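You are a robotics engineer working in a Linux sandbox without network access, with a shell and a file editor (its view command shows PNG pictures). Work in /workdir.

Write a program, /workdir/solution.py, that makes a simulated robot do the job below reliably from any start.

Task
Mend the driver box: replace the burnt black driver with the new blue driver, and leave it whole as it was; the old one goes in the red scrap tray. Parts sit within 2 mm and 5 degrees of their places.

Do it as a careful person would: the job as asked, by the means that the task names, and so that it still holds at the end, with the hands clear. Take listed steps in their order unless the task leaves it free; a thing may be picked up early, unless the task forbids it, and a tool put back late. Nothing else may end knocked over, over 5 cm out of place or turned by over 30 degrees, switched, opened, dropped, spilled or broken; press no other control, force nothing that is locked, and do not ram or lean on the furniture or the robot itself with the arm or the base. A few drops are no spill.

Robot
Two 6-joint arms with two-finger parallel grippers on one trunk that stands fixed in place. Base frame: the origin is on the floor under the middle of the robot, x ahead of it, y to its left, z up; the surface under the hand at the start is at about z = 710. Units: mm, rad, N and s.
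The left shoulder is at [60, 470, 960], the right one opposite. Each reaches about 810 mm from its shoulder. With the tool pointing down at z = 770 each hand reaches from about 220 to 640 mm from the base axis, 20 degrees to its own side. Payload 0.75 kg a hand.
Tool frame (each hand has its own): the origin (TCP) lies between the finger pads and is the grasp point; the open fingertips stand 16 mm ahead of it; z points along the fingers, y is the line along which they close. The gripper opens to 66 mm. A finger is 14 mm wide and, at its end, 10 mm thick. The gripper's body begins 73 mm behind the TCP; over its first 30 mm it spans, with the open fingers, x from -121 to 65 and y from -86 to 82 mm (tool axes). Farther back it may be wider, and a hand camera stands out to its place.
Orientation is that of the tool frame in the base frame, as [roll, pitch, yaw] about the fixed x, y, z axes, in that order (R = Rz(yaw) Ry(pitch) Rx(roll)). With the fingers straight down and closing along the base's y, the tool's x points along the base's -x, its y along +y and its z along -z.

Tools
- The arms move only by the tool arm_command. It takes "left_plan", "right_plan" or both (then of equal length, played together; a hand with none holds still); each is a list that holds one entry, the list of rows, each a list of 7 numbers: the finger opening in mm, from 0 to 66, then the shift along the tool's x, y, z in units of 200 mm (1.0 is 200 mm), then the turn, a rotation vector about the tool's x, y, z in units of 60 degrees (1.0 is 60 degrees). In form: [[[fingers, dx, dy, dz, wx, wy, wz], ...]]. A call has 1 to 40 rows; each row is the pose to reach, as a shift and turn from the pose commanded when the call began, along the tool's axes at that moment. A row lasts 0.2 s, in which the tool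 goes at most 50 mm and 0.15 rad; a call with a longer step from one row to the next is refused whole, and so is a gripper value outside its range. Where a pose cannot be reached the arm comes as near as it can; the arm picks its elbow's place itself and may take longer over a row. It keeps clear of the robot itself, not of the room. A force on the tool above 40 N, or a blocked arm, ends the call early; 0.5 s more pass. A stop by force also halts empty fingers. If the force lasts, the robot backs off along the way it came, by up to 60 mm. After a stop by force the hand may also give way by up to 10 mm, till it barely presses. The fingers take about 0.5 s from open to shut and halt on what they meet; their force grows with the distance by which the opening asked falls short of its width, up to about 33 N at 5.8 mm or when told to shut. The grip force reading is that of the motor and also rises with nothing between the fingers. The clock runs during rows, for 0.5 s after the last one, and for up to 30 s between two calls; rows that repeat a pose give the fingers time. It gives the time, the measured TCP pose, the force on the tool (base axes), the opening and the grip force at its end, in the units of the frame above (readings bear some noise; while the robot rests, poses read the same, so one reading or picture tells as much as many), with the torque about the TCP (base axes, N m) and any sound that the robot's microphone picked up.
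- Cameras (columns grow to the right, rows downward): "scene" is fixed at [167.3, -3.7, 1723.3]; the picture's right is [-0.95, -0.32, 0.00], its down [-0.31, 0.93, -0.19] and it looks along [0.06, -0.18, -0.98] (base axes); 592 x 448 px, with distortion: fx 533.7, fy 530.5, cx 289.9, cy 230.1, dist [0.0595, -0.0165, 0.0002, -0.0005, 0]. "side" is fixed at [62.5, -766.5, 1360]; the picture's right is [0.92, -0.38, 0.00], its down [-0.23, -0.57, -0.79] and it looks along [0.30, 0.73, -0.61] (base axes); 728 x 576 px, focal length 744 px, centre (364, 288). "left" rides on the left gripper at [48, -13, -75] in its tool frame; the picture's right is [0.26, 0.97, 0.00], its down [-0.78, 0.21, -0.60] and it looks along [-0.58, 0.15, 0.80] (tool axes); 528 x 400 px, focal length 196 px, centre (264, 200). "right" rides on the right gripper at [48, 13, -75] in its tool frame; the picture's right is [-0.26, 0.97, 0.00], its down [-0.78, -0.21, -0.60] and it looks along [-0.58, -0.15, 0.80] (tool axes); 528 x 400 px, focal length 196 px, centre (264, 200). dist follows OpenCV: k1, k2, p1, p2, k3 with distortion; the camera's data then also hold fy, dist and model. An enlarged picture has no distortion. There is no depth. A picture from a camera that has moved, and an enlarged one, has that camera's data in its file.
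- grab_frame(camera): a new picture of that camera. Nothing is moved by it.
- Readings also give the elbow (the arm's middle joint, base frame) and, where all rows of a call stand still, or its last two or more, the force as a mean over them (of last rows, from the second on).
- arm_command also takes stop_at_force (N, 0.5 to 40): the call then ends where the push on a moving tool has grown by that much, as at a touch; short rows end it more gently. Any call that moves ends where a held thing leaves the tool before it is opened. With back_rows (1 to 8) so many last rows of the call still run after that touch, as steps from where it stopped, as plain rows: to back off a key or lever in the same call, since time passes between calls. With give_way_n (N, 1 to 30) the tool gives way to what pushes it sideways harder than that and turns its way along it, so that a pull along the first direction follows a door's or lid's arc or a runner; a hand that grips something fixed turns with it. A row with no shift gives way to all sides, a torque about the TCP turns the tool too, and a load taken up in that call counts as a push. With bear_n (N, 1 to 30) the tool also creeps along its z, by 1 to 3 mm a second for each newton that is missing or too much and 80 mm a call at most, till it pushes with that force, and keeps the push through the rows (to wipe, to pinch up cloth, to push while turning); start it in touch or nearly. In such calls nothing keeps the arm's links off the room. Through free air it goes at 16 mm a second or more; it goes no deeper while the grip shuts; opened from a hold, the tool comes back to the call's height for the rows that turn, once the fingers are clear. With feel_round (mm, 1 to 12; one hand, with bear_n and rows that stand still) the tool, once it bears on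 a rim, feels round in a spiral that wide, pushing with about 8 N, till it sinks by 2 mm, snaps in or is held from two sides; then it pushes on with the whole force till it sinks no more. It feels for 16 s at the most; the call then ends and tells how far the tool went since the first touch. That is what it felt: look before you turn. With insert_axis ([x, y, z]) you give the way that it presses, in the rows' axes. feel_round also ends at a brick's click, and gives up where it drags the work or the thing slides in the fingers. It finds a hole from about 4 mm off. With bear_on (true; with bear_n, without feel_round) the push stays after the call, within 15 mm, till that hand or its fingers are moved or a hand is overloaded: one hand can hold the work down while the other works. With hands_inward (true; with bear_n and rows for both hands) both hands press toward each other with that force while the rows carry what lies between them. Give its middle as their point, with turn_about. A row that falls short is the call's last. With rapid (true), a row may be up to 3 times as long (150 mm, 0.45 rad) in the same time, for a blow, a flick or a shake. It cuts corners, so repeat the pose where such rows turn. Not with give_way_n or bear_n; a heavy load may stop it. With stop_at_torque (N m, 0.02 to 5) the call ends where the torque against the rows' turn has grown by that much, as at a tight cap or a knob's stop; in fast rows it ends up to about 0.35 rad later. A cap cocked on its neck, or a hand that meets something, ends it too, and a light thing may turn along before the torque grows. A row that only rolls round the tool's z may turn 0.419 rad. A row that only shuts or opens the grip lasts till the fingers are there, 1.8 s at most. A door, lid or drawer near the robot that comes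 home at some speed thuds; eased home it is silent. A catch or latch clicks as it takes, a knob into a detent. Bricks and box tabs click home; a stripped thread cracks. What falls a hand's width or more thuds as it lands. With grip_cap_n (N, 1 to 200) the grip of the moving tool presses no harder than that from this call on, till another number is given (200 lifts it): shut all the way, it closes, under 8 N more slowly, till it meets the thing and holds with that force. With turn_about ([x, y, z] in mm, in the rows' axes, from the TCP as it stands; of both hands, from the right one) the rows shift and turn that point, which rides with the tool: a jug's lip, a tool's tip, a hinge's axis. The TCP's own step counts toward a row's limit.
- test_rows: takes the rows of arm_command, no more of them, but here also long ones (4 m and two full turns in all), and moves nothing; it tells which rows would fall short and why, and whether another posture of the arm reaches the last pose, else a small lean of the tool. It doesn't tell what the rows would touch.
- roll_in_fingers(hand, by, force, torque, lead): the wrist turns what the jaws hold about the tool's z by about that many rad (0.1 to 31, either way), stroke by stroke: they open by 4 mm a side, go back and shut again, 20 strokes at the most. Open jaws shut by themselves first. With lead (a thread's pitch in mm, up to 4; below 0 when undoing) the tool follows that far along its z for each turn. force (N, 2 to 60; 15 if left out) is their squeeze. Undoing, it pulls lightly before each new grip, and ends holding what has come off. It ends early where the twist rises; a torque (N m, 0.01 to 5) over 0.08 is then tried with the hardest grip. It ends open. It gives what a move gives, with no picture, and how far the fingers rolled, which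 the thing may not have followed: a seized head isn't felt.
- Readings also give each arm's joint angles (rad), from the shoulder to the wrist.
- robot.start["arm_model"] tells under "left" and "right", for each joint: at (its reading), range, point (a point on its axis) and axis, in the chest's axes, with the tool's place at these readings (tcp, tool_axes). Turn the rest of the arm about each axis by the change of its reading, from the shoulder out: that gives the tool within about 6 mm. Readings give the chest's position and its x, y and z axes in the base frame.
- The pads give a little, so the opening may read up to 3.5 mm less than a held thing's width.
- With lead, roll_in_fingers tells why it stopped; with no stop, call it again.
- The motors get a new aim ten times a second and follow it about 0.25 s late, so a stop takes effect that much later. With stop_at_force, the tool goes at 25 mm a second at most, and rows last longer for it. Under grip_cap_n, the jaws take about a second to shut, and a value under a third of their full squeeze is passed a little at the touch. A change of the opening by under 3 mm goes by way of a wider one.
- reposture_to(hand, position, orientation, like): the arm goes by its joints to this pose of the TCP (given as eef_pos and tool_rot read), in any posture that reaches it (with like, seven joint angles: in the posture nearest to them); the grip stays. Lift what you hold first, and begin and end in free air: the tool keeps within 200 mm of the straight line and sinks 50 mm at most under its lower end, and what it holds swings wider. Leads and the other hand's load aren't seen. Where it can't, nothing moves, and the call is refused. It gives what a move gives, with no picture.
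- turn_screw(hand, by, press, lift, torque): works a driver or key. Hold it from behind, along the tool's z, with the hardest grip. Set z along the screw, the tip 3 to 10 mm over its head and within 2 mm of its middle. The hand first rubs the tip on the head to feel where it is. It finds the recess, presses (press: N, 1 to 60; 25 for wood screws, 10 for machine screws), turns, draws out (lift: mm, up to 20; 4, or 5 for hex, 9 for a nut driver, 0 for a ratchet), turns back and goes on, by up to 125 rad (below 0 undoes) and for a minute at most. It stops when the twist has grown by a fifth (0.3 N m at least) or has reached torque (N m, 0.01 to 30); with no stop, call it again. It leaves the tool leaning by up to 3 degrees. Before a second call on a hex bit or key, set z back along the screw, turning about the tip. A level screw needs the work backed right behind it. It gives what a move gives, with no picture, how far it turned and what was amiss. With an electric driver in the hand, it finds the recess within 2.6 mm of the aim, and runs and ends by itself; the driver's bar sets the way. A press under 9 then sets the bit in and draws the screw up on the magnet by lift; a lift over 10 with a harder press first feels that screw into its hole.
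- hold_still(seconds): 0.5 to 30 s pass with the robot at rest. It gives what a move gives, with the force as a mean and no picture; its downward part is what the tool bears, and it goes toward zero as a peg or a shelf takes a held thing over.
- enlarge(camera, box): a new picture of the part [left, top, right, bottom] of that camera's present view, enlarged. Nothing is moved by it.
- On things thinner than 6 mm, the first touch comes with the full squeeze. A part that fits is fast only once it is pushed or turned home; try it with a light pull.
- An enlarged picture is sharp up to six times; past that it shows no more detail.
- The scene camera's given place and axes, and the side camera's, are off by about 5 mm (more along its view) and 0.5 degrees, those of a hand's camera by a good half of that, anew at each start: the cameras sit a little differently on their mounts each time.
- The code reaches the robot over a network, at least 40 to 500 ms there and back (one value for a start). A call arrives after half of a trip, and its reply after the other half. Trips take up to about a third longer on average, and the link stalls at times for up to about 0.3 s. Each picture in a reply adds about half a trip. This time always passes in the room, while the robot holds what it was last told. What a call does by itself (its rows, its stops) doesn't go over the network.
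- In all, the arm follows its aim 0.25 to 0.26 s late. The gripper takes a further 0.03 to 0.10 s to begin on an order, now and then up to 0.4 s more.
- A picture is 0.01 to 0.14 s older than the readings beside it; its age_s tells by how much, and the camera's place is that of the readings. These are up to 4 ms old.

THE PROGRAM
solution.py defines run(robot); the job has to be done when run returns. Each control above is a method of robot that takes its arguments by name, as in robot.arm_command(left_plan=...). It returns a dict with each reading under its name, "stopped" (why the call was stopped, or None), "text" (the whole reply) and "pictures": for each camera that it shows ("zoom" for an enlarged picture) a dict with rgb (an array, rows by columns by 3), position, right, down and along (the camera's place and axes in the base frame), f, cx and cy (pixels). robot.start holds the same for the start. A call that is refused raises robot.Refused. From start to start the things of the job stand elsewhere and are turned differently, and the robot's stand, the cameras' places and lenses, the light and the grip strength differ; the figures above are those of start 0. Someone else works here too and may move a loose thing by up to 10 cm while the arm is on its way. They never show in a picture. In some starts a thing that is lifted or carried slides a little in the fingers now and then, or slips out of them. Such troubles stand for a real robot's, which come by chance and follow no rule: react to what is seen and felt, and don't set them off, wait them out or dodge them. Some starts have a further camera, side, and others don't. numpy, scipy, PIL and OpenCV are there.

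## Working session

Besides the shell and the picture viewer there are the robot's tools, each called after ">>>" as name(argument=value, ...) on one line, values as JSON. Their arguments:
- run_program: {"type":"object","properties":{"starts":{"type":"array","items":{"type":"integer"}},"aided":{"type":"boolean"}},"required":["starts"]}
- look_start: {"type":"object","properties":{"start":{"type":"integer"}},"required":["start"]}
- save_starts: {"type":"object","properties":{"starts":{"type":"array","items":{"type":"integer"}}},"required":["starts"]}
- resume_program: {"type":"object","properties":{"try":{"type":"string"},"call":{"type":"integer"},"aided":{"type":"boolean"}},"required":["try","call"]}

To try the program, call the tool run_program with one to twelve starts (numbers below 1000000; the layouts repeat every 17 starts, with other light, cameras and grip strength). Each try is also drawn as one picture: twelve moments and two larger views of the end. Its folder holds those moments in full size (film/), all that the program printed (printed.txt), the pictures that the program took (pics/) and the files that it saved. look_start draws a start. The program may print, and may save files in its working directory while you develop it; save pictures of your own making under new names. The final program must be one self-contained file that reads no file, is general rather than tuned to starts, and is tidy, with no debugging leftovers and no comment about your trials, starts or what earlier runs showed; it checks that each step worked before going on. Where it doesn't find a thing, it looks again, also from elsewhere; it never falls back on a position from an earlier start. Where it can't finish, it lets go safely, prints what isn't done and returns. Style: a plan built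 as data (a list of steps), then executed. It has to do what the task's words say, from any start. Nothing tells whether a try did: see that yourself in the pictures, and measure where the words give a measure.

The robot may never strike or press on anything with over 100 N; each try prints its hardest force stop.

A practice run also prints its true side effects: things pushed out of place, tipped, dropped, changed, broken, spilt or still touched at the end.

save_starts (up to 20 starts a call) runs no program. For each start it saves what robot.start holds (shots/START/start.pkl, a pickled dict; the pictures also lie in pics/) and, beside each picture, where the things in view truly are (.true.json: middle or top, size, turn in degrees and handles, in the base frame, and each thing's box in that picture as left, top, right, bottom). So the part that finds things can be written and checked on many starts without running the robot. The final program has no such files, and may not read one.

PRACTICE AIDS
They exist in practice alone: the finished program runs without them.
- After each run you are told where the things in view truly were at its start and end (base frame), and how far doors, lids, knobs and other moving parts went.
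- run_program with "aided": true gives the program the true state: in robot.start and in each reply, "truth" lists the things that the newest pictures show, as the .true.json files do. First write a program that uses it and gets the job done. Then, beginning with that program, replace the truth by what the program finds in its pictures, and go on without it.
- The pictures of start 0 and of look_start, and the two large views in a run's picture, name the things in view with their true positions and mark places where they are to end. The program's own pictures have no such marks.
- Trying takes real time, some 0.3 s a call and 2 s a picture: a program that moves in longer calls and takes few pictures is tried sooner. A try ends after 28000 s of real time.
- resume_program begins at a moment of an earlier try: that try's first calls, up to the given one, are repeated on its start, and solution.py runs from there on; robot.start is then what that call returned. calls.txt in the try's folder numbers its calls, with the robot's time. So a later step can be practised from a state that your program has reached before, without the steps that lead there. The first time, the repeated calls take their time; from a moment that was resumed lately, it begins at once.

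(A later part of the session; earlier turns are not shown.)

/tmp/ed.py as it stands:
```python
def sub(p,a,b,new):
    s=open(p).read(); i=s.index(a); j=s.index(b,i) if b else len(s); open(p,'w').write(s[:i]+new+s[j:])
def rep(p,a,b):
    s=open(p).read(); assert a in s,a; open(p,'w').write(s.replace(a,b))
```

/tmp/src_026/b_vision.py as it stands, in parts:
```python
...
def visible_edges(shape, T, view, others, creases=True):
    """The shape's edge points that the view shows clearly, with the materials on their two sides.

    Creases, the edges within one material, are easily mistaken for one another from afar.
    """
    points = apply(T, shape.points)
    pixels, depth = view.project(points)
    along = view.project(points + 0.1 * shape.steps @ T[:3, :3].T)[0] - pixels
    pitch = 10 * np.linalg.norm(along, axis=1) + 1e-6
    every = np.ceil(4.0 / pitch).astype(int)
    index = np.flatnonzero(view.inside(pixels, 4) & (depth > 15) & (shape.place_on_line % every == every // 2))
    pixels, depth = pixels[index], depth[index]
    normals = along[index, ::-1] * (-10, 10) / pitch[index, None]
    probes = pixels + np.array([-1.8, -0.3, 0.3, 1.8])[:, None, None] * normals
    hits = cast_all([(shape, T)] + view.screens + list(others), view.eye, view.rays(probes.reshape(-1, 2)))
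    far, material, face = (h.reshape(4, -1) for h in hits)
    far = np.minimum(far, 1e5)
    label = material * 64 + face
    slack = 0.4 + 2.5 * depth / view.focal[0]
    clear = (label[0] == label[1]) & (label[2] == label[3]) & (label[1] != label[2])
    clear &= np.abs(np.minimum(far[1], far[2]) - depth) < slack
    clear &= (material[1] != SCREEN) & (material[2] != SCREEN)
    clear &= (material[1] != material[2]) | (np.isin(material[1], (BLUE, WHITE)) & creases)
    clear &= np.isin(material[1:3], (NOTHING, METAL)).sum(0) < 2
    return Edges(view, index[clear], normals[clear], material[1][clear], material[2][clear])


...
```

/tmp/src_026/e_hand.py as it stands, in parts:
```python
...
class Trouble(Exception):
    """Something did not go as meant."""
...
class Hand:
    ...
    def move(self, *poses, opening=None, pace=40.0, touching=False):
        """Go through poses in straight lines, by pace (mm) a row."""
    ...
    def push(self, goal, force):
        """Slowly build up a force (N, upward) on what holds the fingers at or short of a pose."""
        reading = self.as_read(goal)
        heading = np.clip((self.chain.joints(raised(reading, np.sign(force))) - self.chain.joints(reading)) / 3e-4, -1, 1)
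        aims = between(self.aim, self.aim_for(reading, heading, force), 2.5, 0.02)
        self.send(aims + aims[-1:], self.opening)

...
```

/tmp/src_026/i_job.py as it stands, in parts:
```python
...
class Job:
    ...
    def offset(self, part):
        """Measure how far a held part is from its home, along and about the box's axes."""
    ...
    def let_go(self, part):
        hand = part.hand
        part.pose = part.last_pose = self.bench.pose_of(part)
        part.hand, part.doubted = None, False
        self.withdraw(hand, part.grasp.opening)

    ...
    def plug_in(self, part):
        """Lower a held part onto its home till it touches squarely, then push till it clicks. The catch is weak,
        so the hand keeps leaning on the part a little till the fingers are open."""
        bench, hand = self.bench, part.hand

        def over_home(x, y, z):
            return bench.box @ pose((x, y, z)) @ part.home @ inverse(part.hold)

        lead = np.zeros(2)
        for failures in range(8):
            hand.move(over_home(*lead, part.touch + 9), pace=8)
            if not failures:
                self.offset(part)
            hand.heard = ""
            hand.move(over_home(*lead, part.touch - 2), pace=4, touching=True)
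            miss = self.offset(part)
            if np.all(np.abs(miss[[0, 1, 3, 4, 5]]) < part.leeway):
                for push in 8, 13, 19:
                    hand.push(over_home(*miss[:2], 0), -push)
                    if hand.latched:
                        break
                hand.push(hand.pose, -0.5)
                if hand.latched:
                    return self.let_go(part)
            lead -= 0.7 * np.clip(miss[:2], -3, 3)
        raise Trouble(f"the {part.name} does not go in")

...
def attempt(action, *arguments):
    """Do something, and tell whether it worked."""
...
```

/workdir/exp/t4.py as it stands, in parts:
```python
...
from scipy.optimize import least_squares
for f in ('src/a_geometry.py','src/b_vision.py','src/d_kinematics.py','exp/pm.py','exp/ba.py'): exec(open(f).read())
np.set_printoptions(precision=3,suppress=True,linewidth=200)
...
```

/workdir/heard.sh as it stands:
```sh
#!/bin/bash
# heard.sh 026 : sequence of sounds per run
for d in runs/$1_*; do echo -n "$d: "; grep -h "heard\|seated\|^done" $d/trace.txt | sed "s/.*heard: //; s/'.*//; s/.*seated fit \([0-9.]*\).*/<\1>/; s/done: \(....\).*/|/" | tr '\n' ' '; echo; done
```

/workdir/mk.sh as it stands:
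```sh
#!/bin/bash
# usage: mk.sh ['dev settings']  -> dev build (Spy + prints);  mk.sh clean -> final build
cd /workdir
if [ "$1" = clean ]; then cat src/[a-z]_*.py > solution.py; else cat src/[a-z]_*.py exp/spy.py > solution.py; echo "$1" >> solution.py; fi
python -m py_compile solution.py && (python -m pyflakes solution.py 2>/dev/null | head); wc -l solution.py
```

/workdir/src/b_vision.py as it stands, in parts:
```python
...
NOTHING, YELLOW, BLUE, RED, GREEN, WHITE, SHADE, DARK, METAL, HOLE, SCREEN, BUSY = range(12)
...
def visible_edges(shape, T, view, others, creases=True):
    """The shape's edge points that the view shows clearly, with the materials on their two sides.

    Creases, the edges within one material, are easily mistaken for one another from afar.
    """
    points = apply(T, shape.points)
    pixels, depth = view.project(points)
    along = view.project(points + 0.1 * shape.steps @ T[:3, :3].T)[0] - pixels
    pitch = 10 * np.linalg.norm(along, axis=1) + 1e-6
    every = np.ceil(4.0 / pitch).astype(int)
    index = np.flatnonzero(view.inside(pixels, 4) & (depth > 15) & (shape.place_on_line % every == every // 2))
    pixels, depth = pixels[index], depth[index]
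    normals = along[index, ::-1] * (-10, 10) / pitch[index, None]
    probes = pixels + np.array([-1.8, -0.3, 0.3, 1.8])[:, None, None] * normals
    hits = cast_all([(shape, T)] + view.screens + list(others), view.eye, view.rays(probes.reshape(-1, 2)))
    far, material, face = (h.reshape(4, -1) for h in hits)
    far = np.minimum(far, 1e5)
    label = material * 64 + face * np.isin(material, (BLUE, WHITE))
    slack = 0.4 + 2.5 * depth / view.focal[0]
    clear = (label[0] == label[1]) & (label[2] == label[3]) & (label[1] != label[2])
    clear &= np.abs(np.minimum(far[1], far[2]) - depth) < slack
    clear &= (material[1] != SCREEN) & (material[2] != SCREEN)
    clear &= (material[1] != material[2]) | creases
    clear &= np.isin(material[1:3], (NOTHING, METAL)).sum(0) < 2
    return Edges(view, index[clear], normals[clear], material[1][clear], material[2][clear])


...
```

```bash
cd /workdir && python - <<'EOF'
exec(open('exp/ed.py').read())
rep('src/b_vision.py','''    label = material * 64 + face * np.isin(material, (BLUE, WHITE))
''','''    label = material * 64 + face * (material != RED)
''')
rep('src/b_vision.py','''    clear &= (material[1] != material[2]) | creases
''','''    clear &= (material[1] != material[2]) | (np.isin(material[1], (BLUE, WHITE)) & creases)
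''')
rep('src/b_vision.py','''    Creases, the edges within one material, are easily mistaken for one another from afar.
''','''    Creases, the edges within one material, are easily mistaken for one another from afar. A driver's red board
    is thin and counts as one face.
''')
EOF
export OMP_NUM_THREADS=1; python exp/evds.py | tail -1 & sed -n 5,32p runs/026_start119/trace.txt | cut -c1-150; grep "bias" runs/026_start119/trace.txt | head -20 | cut -c1-80; wait
```

```text
    5  13.9 move r 15 (300 -340 1020 y-130 t155) miss [-0.7 0.1 2.7 | 0.5 -0.6 -0.0] w 66.1 Fz 1.5
    6  13.9 fingers right [ 2.93  1.82 -1.76]
    9  13.9 pattern BOX_PATTERN [('0.55', '(286 -66 752 y0 t0)'), ('0.39', '(208 -66 752 y-180 t0)'), ('0.34', '(364 -60 752 y0 t0)')]
    9  13.9 box fit 0.89 365 [1.9 2.9 2.3 | -0.3 -0.2 -0.1]
    9  13.9 box fit 0.15 57 [1.9 1.9 0.1 | -0.0 0.0 0.0]
    9  13.9 box fit 0.13 61 [0.0 -0.4 0.1 | -0.0 0.2 -0.5]
    9  13.9 box fit 0.85 342 [2.0 3.0 2.4 | -0.3 -0.2 -0.1]
    9  13.9 box fit 0.14 58 [1.9 4.7 0.1 | -0.0 0.0 0.0]
    9  13.9 box fit 0.18 82 [0.0 -1.5 0.2 | 0.0 0.2 -0.5]
    9  13.9 table spots 109
   10  23.1 move l 23 (215 -40 933 y165 t160) miss [-4.4 -1.2 -10.1 | 1.2 -1.3 -0.2] w 66.2 Fz -1.0
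   11  23.1 fingers left [3.27 6.05 1.82]
   12  23.1 box fit 0.46 148 [11.1 -3.4 -8.5 | 1.6 -1.1 2.0]
   13  23.1 pattern BOX_PATTERN [('0.42', '(300 -39 752 y6 t0)'), ('0.36', '(276 63 752 y18 t0)'), ('0.33', '(222 -45 752 y-174 t0)')]
   13  23.1 box fit 0.99 337 [2.3 1.9 -9.4 | -0.7 3.1 -0.5]
   13  23.1 box fit 0.34 130 [15.5 0.7 -9.2 | 1.0 3.6 -10.5]
   13  23.1 box fit 0.21 94 [-1.8 0.7 10.0 | -1.1 3.6 -0.6]
   13  23.1 box fit 0.41 135 [6.8 -2.5 -5.6 | 2.9 0.6 0.8]
   13  23.1 box fit 0.88 335 [2.3 1.9 -9.4 | -0.7 3.2 -0.5]
   13  23.1 box fit 0.31 138 [15.4 0.5 -9.6 | 0.6 3.5 -10.2]
   13  23.1 box fit 0.18 65 [-2.0 2.5 14.0 | 1.8 1.7 0.3]
   13  23.1 box fit 0.40 162 [6.4 -2.0 -5.2 | 3.1 1.0 0.9]
   13  23.1 bias left [-24.3 -18.0 4.0 | 0.5 -3.2 -5.7]
   14  36.2 move l 23 (300 340 1020 y130 t155) miss [0.2 -0.1 7.0 | -1.9 -1.2 0.2] w 66.2 Fz 2.2
   15  41.2 move r 19 (278 -60 952 y180 t180) miss [1.3 -1.2 -9.9 | -1.9 -0.1 0.0] w 66.1 Fz -0.9
   16  41.2 fingers right [ 2.93  1.81 -1.78]
   17  41.2 box fit 0.41 222 [7.3 -1.2 -0.9 | 0.5 -1.0 3.0]
   18  41.2 pattern BOX_PATTERN [('0.47', '(300 -51 752 y6 t0)'), ('0.47', '(228 -57 752 y-180 t0)'), ('0.40', '(294 51 752 y6 t0)')]
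   13  23.1 bias left [-24.3 -18.0 4.0 | 0.5 -3.2 -5.7]
   18  41.2 bias right [-16.4 -5.1 0.2 | -0.8 -0.4 -3.3]
   23  70.2 bias right [-15.4 -3.2 0.2 | -0.5 -0.3 -3.1]
   25  72.8 bias right [-15.4 -3.4 0.5 | -0.4 -0.2 -3.0]
   39  95.6 bias right [-15.4 -3.4 -0.6 | -0.6 -0.4 -3.0]
   41 102.3 bias right [-15.9 -5.1 -0.3 | -0.8 0.1 -3.1]
   43 105.8 bias right [-17.3 -5.1 -0.3 | -2.0 0.2 -2.7]
   45 107.8 bias right [-17.7 -5.2 -0.4 | -1.9 0.4 -2.6]
   60 131.4 bias right [-17.7 -5.2 0.9 | -3.2 0.6 -2.6]
   63 143.3 bias left [-24.3 -18.0 0.4 | 0.2 -2.4 -5.7]
   65 145.5 bias left [-24.3 -18.0 1.3 | -0.0 -2.3 -5.7]
   80 170.0 bias left [-24.3 -18.0 1.1 | 0.7 -3.4 -5.7]
   83 184.3 bias right [-17.7 -5.2 0.7 | -0.3 0.7 -2.6]
   85 186.5 bias right [-17.7 -5.2 0.4 | -0.2 0.8 -2.6]
   92 198.3 bias right [-15.9 -4.0 -0.1 | 0.1 -0.3 -3.0]
   94 200.7 bias right [-16.0 -4.0 -0.1 | 0.2 -0.3 -3.0]
   96 203.0 bias right [-15.9 -4.1 0.0 | 0.2 -0.4 -3.0]
   99 206.6 bias right [-15.9 -3.9 0.1 | 0.2 -0.4 -3.0]
  104 215.6 bias right [-15.7 -4.4 -0.3 | 0.2 -0.3 -3.0]
  106 222.3 bias right [-15.7 -4.4 -0.5 | -0.6 -0.5 -3.0]
96 rms x y tilt [0.37 0.31 0.91] max [1.04 0.94 3.26] ok 1.0
```

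```bash
cd /workdir && python - <<'EOF'
exec(open('exp/ed.py').read())
sub('src/i_job.py','''        lead = np.zeros(2)
        for failures in range(8):''','''        raise Trouble(f"the {part.name} does not go in")''','''        lead, may_have_slid = np.zeros(2), True
        for _ in range(8):
            hand.move(over_home(*lead, part.touch + 9), pace=8)
            if may_have_slid:
                self.offset(part)
            hand.heard = ""
            hand.move(over_home(*lead, part.touch - 2), pace=4, touching=True)
            miss = self.offset(part)
            may_have_slid = square = np.all(np.abs(miss[[0, 1, 3, 4, 5]]) < part.leeway)
            if square:
                for force in 8, 13, 18:
                    if not attempt(hand.push, over_home(*miss[:2], 0), -force) or hand.latched:
                        break
                hand.push(hand.pose, -0.5)
                if hand.latched:
                    return self.let_go(part)
            lead -= 0.7 * np.clip(miss[:2], -3, 3)
''')
EOF
./mk.sh
```

```text
2075 solution.py
```

>>> run_program(starts=[136,137,138,139,140,141,142,143], aided=true)

```text
start 136: the program ran to its end; ended at 280 s after 123 calls; force stops 0; side effects: none; picture: runs/028_start136/film.png
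truly, at the start (base frame, mm): blue driver middle [305.0, -3.0, 768.0], turned -90.0 degrees; blue driver middle [305.0, -41.0, 768.0], turned -90.0 degrees; blue driver middle [299.0, 138.0, 726.0], turned -18.0 degrees; blue driver middle [305.0, -117.0, 768.0], turned -90.0 degrees; white slotted hood middle [305.0, -60.0, 770.0], turned -90.0 degrees; burnt black driver middle [305.0, -79.0, 768.0], turned -90.0 degrees; red scrap tray top [255.0, -260.0, 714.0], turned -90.0 degrees; stepper driver box middle [305.0, -60.0, 736.0], turned -90.0 degrees; green spares tray middle [267.0, 122.0, 714.0], turned -114.0 degrees; red scrap tray middle [255.0, -260.0, 722.0], turned -90.0 degrees; leaflet middle [590.0, -185.0, 843.0], turned -75.0 degrees
truly, at the end (base frame, mm): blue driver middle [305.0, -3.0, 768.0], turned -90.0 degrees; blue driver middle [305.0, -41.0, 768.0], turned -90.0 degrees; blue driver middle [305.0, -79.0, 767.0], turned -90.0 degrees; blue driver middle [305.0, -117.0, 768.0], turned -90.0 degrees; white slotted hood middle [305.0, -60.0, 770.0], turned -90.0 degrees; burnt black driver middle [252.0, -251.0, 726.0], turned -90.0 degrees; red scrap tray top [255.0, -260.0, 714.0], turned -90.0 degrees; red scrap tray middle [255.0, -260.0, 722.0], turned -90.0 degrees; green spares tray middle [267.0, 122.0, 714.0], turned -114.0 degrees; leaflet middle [590.0, -185.0, 843.0], turned -75.0 degrees; stepper driver box middle [305.0, -60.0, 736.0], turned -90.0 degrees
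calls 123 pics 45 robot time 280.0 real 389 cpu 64

start 137: the program ran to its end; ended at 337 s after 130 calls; force stops 0; side effects: none; picture: runs/028_start137/film.png
truly, at the start (base frame, mm): blue driver middle [455.0, -3.0, 768.0], turned -90.0 degrees; blue driver middle [455.0, -41.0, 768.0], turned -90.0 degrees; blue driver middle [554.0, -67.0, 722.0], turned 93.0 degrees; blue driver middle [455.0, -117.0, 768.0], turned -90.0 degrees; white slotted hood middle [455.0, -60.0, 770.0], turned -90.0 degrees; burnt black driver middle [455.0, -79.0, 768.0], turned -90.0 degrees; red scrap tray top [405.0, -260.0, 714.0], turned -90.0 degrees; green spares tray middle [405.0, 130.0, 714.0], turned -90.0 degrees; red scrap tray middle [405.0, -260.0, 722.0], turned -90.0 degrees; stepper driver box middle [455.0, -60.0, 736.0], turned -90.0 degrees
truly, at the end (base frame, mm): blue driver middle [455.0, -3.0, 768.0], turned -90.0 degrees; blue driver middle [455.0, -41.0, 768.0], turned -90.0 degrees; blue driver middle [455.0, -79.0, 767.0], turned -90.0 degrees; blue driver middle [455.0, -117.0, 768.0], turned -90.0 degrees; white slotted hood middle [455.0, -60.0, 770.0], turned -90.0 degrees; burnt black driver middle [403.0, -259.0, 726.0], turned -90.0 degrees; red scrap tray top [405.0, -260.0, 714.0], turned -90.0 degrees; red scrap tray middle [405.0, -260.0, 722.0], turned -90.0 degrees; green spares tray middle [405.0, 130.0, 714.0], turned -90.0 degrees; stepper driver box middle [455.0, -60.0, 736.0], turned -90.0 degrees
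calls 130 pics 45 robot time 337.3 real 457 cpu 79

start 138: the program ran to its end; ended at 319 s after 128 calls; force stops 0; side effects: none; picture: runs/028_start138/film.png
truly, at the start (base frame, mm): blue driver middle [355.0, 47.0, 768.0], turned -90.0 degrees; blue driver middle [355.0, 9.0, 768.0], turned -90.0 degrees; blue driver middle [481.0, -77.0, 722.0], turned 46.0 degrees; blue driver middle [355.0, -67.0, 768.0], turned -90.0 degrees; white slotted hood middle [355.0, -10.0, 770.0], turned -90.0 degrees; burnt black driver middle [355.0, -29.0, 768.0], turned -90.0 degrees; red scrap tray top [305.0, -210.0, 714.0], turned -90.0 degrees; red scrap tray middle [305.0, -210.0, 722.0], turned -90.0 degrees; stepper driver box middle [355.0, -10.0, 736.0], turned -90.0 degrees; green spares tray middle [305.0, 180.0, 714.0], turned -90.0 degrees; leaflet middle [660.0, -89.0, 843.0], turned -92.0 degrees
truly, at the end (base frame, mm): blue driver middle [355.0, 46.0, 768.0], turned -90.0 degrees; blue driver middle [355.0, 8.0, 768.0], turned -90.0 degrees; blue driver middle [355.0, -30.0, 767.0], turned -90.0 degrees; blue driver middle [355.0, -68.0, 768.0], turned -90.0 degrees; white slotted hood middle [355.0, -11.0, 770.0], turned -90.0 degrees; burnt black driver middle [306.0, -212.0, 726.0], turned -89.0 degrees; red scrap tray top [305.0, -210.0, 714.0], turned -90.0 degrees; red scrap tray middle [305.0, -210.0, 722.0], turned -90.0 degrees; green spares tray middle [305.0, 180.0, 714.0], turned -90.0 degrees; stepper driver box middle [355.0, -11.0, 736.0], turned -90.0 degrees
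calls 128 pics 41 robot time 318.6 real 436 cpu 73

start 139: the program ran to its end; ended at 276 s after 120 calls; force stops 0; side effects: none; picture: runs/028_start139/film.png
truly, at the start (base frame, mm): blue driver middle [305.0, 97.0, 768.0], turned -90.0 degrees; blue driver middle [305.0, 59.0, 768.0], turned -90.0 degrees; blue driver middle [430.0, 165.0, 722.0], turned 66.0 degrees; blue driver middle [305.0, -17.0, 768.0], turned -90.0 degrees; white slotted hood middle [305.0, 40.0, 770.0], turned -90.0 degrees; burnt black driver middle [305.0, 21.0, 768.0], turned -90.0 degrees; red scrap tray top [255.0, -160.0, 714.0], turned -90.0 degrees; stepper driver box middle [305.0, 40.0, 736.0], turned -90.0 degrees; red scrap tray middle [255.0, -160.0, 722.0], turned -90.0 degrees; green spares tray middle [255.0, 230.0, 714.0], turned -90.0 degrees; leaflet middle [597.0, 36.0, 843.0], turned -83.0 degrees
truly, at the end (base frame, mm): blue driver middle [305.0, 97.0, 768.0], turned -90.0 degrees; blue driver middle [305.0, 59.0, 768.0], turned -90.0 degrees; blue driver middle [305.0, 21.0, 767.0], turned -90.0 degrees; blue driver middle [305.0, -17.0, 768.0], turned -90.0 degrees; white slotted hood middle [305.0, 40.0, 770.0], turned -90.0 degrees; burnt black driver middle [263.0, -154.0, 726.0], turned -91.0 degrees; red scrap tray top [255.0, -160.0, 714.0], turned -90.0 degrees; green spares tray middle [255.0, 230.0, 714.0], turned -90.0 degrees; red scrap tray middle [255.0, -160.0, 722.0], turned -90.0 degrees; stepper driver box middle [305.0, 40.0, 736.0], turned -90.0 degrees
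calls 120 pics 42 robot time 275.9 real 383 cpu 60

start 140: the program ran to its end; ended at 274 s after 116 calls; force stops 0; side effects: none; picture: runs/028_start140/film.png
truly, at the start (base frame, mm): blue driver middle [305.0, 47.0, 768.0], turned -90.0 degrees; blue driver middle [305.0, 9.0, 768.0], turned -90.0 degrees; blue driver middle [348.0, 173.0, 726.0], turned -99.0 degrees; blue driver middle [305.0, -67.0, 768.0], turned -90.0 degrees; white slotted hood middle [305.0, -10.0, 770.0], turned -90.0 degrees; burnt black driver middle [305.0, -29.0, 768.0], turned -90.0 degrees; red scrap tray top [255.0, -210.0, 714.0], turned -90.0 degrees; green spares tray middle [348.0, 173.0, 714.0], turned -99.0 degrees; stepper driver box middle [305.0, -10.0, 736.0], turned -90.0 degrees; red scrap tray middle [255.0, -210.0, 722.0], turned -90.0 degrees; leaflet middle [631.0, -90.0, 843.0], turned -108.0 degrees
truly, at the end (base frame, mm): blue driver middle [305.0, 47.0, 768.0], turned -90.0 degrees; blue driver middle [305.0, 9.0, 768.0], turned -90.0 degrees; blue driver middle [305.0, -29.0, 767.0], turned -90.0 degrees; blue driver middle [305.0, -67.0, 768.0], turned -90.0 degrees; white slotted hood middle [305.0, -10.0, 770.0], turned -90.0 degrees; burnt black driver middle [261.0, -210.0, 726.0], turned -92.0 degrees; red scrap tray top [255.0, -210.0, 714.0], turned -90.0 degrees; red scrap tray middle [255.0, -210.0, 722.0], turned -90.0 degrees; green spares tray middle [348.0, 173.0, 714.0], turned -99.0 degrees; stepper driver box middle [305.0, -10.0, 736.0], turned -90.0 degrees
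calls 116 pics 41 robot time 274.4 real 377 cpu 66

start 141: the program ran to its end; ended at 344 s after 147 calls; force stops 0; side effects: none; picture: runs/028_start141/film.png
truly, at the start (base frame, mm): blue driver middle [405.0, -3.0, 768.0], turned -90.0 degrees; blue driver middle [405.0, -41.0, 768.0], turned -90.0 degrees; blue driver middle [448.0, 95.0, 722.0], turned 3.0 degrees; blue driver middle [405.0, -117.0, 768.0], turned -90.0 degrees; white slotted hood middle [405.0, -60.0, 770.0], turned -90.0 degrees; burnt black driver middle [405.0, -79.0, 768.0], turned -90.0 degrees; red scrap tray top [355.0, -260.0, 714.0], turned -90.0 degrees; green spares tray middle [355.0, 130.0, 714.0], turned -90.0 degrees; stepper driver box middle [405.0, -60.0, 736.0], turned -90.0 degrees; red scrap tray middle [355.0, -260.0, 722.0], turned -90.0 degrees; leaflet middle [710.0, -148.0, 843.0], turned -86.0 degrees
truly, at the end (base frame, mm): blue driver middle [405.0, -3.0, 768.0], turned -90.0 degrees; blue driver middle [405.0, -41.0, 768.0], turned -90.0 degrees; blue driver middle [405.0, -79.0, 767.0], turned -90.0 degrees; blue driver middle [405.0, -117.0, 768.0], turned -90.0 degrees; white slotted hood middle [405.0, -60.0, 770.0], turned -90.0 degrees; burnt black driver middle [353.0, -260.0, 726.0], turned -89.0 degrees; red scrap tray top [355.0, -260.0, 714.0], turned -90.0 degrees; red scrap tray middle [355.0, -260.0, 722.0], turned -90.0 degrees; green spares tray middle [355.0, 130.0, 714.0], turned -90.0 degrees; stepper driver box middle [405.0, -60.0, 736.0], turned -90.0 degrees
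trouble: the new driver is not where it was
calls 147 pics 54 robot time 343.6 real 447 cpu 77

start 142: the program ran to its end; ended at 413 s after 153 calls; force stops 0; side effects: none; picture: runs/028_start142/film.png
truly, at the start (base frame, mm): blue driver middle [455.0, 97.0, 768.0], turned -90.0 degrees; blue driver middle [455.0, 59.0, 768.0], turned -90.0 degrees; blue driver middle [548.0, 243.0, 718.0], turned 2.0 degrees; blue driver middle [455.0, -17.0, 768.0], turned -90.0 degrees; white slotted hood middle [455.0, 40.0, 770.0], turned -90.0 degrees; burnt black driver middle [455.0, 21.0, 768.0], turned -90.0 degrees; red scrap tray top [405.0, -160.0, 714.0], turned -90.0 degrees; green spares tray middle [479.0, 246.0, 714.0], turned -70.0 degrees; stepper driver box middle [455.0, 40.0, 736.0], turned -90.0 degrees; red scrap tray middle [405.0, -160.0, 722.0], turned -90.0 degrees
truly, at the end (base frame, mm): blue driver middle [455.0, 97.0, 768.0], turned -90.0 degrees; blue driver middle [455.0, 59.0, 768.0], turned -90.0 degrees; blue driver middle [455.0, 21.0, 767.0], turned -90.0 degrees; blue driver middle [455.0, -17.0, 768.0], turned -90.0 degrees; white slotted hood middle [455.0, 40.0, 770.0], turned -90.0 degrees; burnt black driver middle [398.0, -157.0, 726.0], turned -120.0 degrees; red scrap tray top [405.0, -160.0, 714.0], turned -90.0 degrees; green spares tray middle [479.0, 246.0, 714.0], turned -70.0 degrees; red scrap tray middle [405.0, -160.0, 722.0], turned -90.0 degrees; stepper driver box middle [455.0, 40.0, 736.0], turned -90.0 degrees
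calls 153 pics 51 robot time 412.8 real 587 cpu 144

start 143: the program ran to its end; ended at 380 s after 131 calls; force stops 0; side effects: none; picture: runs/028_start143/film.png
truly, at the start (base frame, mm): blue driver middle [405.0, -3.0, 768.0], turned -90.0 degrees; blue driver middle [405.0, -41.0, 768.0], turned -90.0 degrees; blue driver middle [491.0, -83.0, 722.0], turned 146.0 degrees; blue driver middle [405.0, -117.0, 768.0], turned -90.0 degrees; white slotted hood middle [405.0, -60.0, 770.0], turned -90.0 degrees; burnt black driver middle [405.0, -79.0, 768.0], turned -90.0 degrees; red scrap tray top [355.0, -260.0, 714.0], turned -90.0 degrees; red scrap tray middle [355.0, -260.0, 722.0], turned -90.0 degrees; stepper driver box middle [405.0, -60.0, 736.0], turned -90.0 degrees; green spares tray middle [355.0, 130.0, 714.0], turned -90.0 degrees; leaflet middle [631.0, -68.0, 843.0], turned -89.0 degrees
truly, at the end (base frame, mm): blue driver middle [405.0, -3.0, 768.0], turned -90.0 degrees; blue driver middle [405.0, -41.0, 768.0], turned -90.0 degrees; blue driver middle [405.0, -79.0, 767.0], turned -90.0 degrees; blue driver middle [405.0, -117.0, 768.0], turned -90.0 degrees; white slotted hood middle [405.0, -60.0, 770.0], turned -90.0 degrees; burnt black driver middle [352.0, -252.0, 726.0], turned -96.0 degrees; red scrap tray top [355.0, -260.0, 714.0], turned -90.0 degrees; red scrap tray middle [355.0, -260.0, 722.0], turned -90.0 degrees; green spares tray middle [355.0, 130.0, 714.0], turned -90.0 degrees; stepper driver box middle [405.0, -60.0, 736.0], turned -90.0 degrees
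calls 131 pics 47 robot time 379.9 real 494 cpu 88
```

```bash
cd /workdir; ./heard.sh 028; cat mk.sh; cat brief.sh; wc -l src/*; ls runs | tail -20
```

```text
runs/028_start136: | pop | | pop | snap <0.93> | snap | | 
runs/028_start137: | pop | | pop | snap <0.75> | snap | | 
runs/028_start138: | pop | | pop | snap <0.82> | snap | | 
runs/028_start139: | pop | | pop | snap <0.90> | snap | | 
runs/028_start140: | pop | | pop | snap <0.88> | snap | | 
runs/028_start141: | pop | | pop | snap <0.93> | snap | | 
runs/028_start142: | pop | | pop | snap <0.75> | snap | | 
runs/028_start143: | pop | | pop | snap <0.81> | snap | | 
#!/bin/bash
# usage: mk.sh ['dev settings']  -> dev build (Spy + prints);  mk.sh clean -> final build
cd /workdir
if [ "$1" = clean ]; then cat src/[a-z]_*.py > solution.py; else cat src/[a-z]_*.py exp/spy.py > solution.py; echo "$1" >> solution.py; fi
python -m py_compile solution.py && (python -m pyflakes solution.py 2>/dev/null | head); wc -l solution.py
#!/bin/bash
# brief.sh run [from to]: decisions and troubles only
awk -v a=${2:-0} -v b=${3:-9999} '{n=$1+0; if($1 ~ /^[0-9]+$/) last=n; if(last>=a && last<=b) print}' $(ls runs/$1/trace.txt runs/$1/printed.txt 2>/dev/null | sort -r | head -1) | grep "carry\|loose\|trouble\|done\|INJECT\|heard\|calls\|lost\|left the\|drag${4:+\|$4}" | sed 's/^ *//' | cut -c1-150
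   87 src/a_geometry.py
  427 src/b_vision.py
  149 src/c_models.py
   61 src/d_kinematics.py
  210 src/e_hand.py
  147 src/f_bench.py
  192 src/g_planner.py
  290 src/h_looking.py
  427 src/i_job.py
 1990 total
024_start115
024_start117
024_start118
024_start119
025_start119
026_start117
026_start119
026_start120
026_start121
026_start123
026_start135
027_start120
028_start136
028_start137
028_start138
028_start139
028_start140
028_start141
028_start142
028_start143
```

```bash
cd /workdir; ./brief.sh 028_start141; ls runs/028_start141; head -c 3000 runs/028_start141/printed.txt | tail -c 1500
```

```text
19  57.8 loose new driver scene True (450 100 710 y93 t0) [([448.0, 95.0, 722.0], 93.0, 0)]
done: find the box, the trays and the new driver
19  57.8 carry hood right grasp (0 0 34 y90 t180) firm True to (510 -196 710 y180 t0) True
[26] ['heard: pop'] None
31  85.0 carry hood right grasp (0 1 33 y90 t180) firm True to (510 -196 710 y180 t0) True
39 100.3 loose hood right True (513 -196 710 y-180 t0) [([512.0, -200.0, 727.0], 0.0, 0)]
done: take the hood off and set it down
done: find the burnt driver
42 107.0 carry burnt driver right grasp (2 0 31 y180 t175) firm True to (355 -255 714 y0 t0) True
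[52] ['heard: pop'] None
53 133.7 carry burnt driver right grasp (2 0 31 y180 t175) firm True to (355 -255 714 y0 t0) True
61 148.3 loose burnt driver right True (355 -256 714 y1 t0) [([353.0, -260.0, 726.0], 1.0, 0)]
done: put the burnt driver in the scrap tray
61 148.3 carry new driver left grasp (2 -0 31 y-0 t175) firm True to (300 -21 710 y90 t0) False
64 164.0 loose new driver left True (450 99 710 y92 t0) [([448.0, 95.0, 722.0], 93.0, 0)]
66 166.6 loose new driver left True (450 99 710 y92 t0) [([448.0, 95.0, 722.0], 93.0, 0)]
71 174.2 carry new driver left grasp (0 0 30 y-0 t176) firm True to (300 -21 710 y90 t0) False
79 191.2 loose new driver left True (300 -21 710 y90 t0) [([297.0, -25.0, 722.0], 91.0, 0)]
79 191.2 carry new driver right grasp (1 0 30 y180 t180) firm True to (405 -75 755 y-0 t0) True
84 205.5 loose new driver right False (300 -21 710 y90 t0) [([298.0, -120.0, 722.0], 92.0, 0)]
trouble: the new driver is not where it was
91 218.6 loose new driver scene True (299 -115 710 y92 t0) [([298.0, -120.0, 722.0], 92.0, 0)]
97 239.9 carry new driver right grasp (1 0 30 y180 t180) firm True to (403 -75 755 y-0 t0) True
99 250.3 loose new driver right True (294 -115 710 y92 t0) [([298.0, -120.0, 722.0], 92.0, 0)]
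101 253.1 loose new driver right True (294 -116 710 y92 t0) [([298.0, -120.0, 722.0], 92.0, 0)]
106 260.3 carry new driver right grasp (-0 0 30 y-179 t179) firm True to (403 -75 755 y-0 t0) True
[113] ['heard: snap'] None
done: plug the new driver in
117 282.6 carry hood right grasp (0 0 34 y90 t180) firm True to (403 -56 752 y180 t0) True
119 289.0 loose hood right True (509 -196 710 y-180 t0) [([512.0, -200.0, 727.0], 0.0, 0)]
121 292.0 loose hood right True (509 -196 710 y180 t0) [([512.0, -200.0, 727.0], 0.0, 0)]
130 304.7 carry hood right grasp (0 1 35 y90 t180) firm True to (403 -56 752 y180 t0) True
[142] ['heard: snap'] None
done: put the hood back
done: move the hands clear
calls 147 pics 54 robot time 343.6 real 447 cpu 77
calls.txt
film
film.png
log.pkl
pics
printed.txt
solution.py
trace.txt
trouble: the new driver is not where it was
calls 147 pics 54 robot time 343.6 real 447 cpu 77
```

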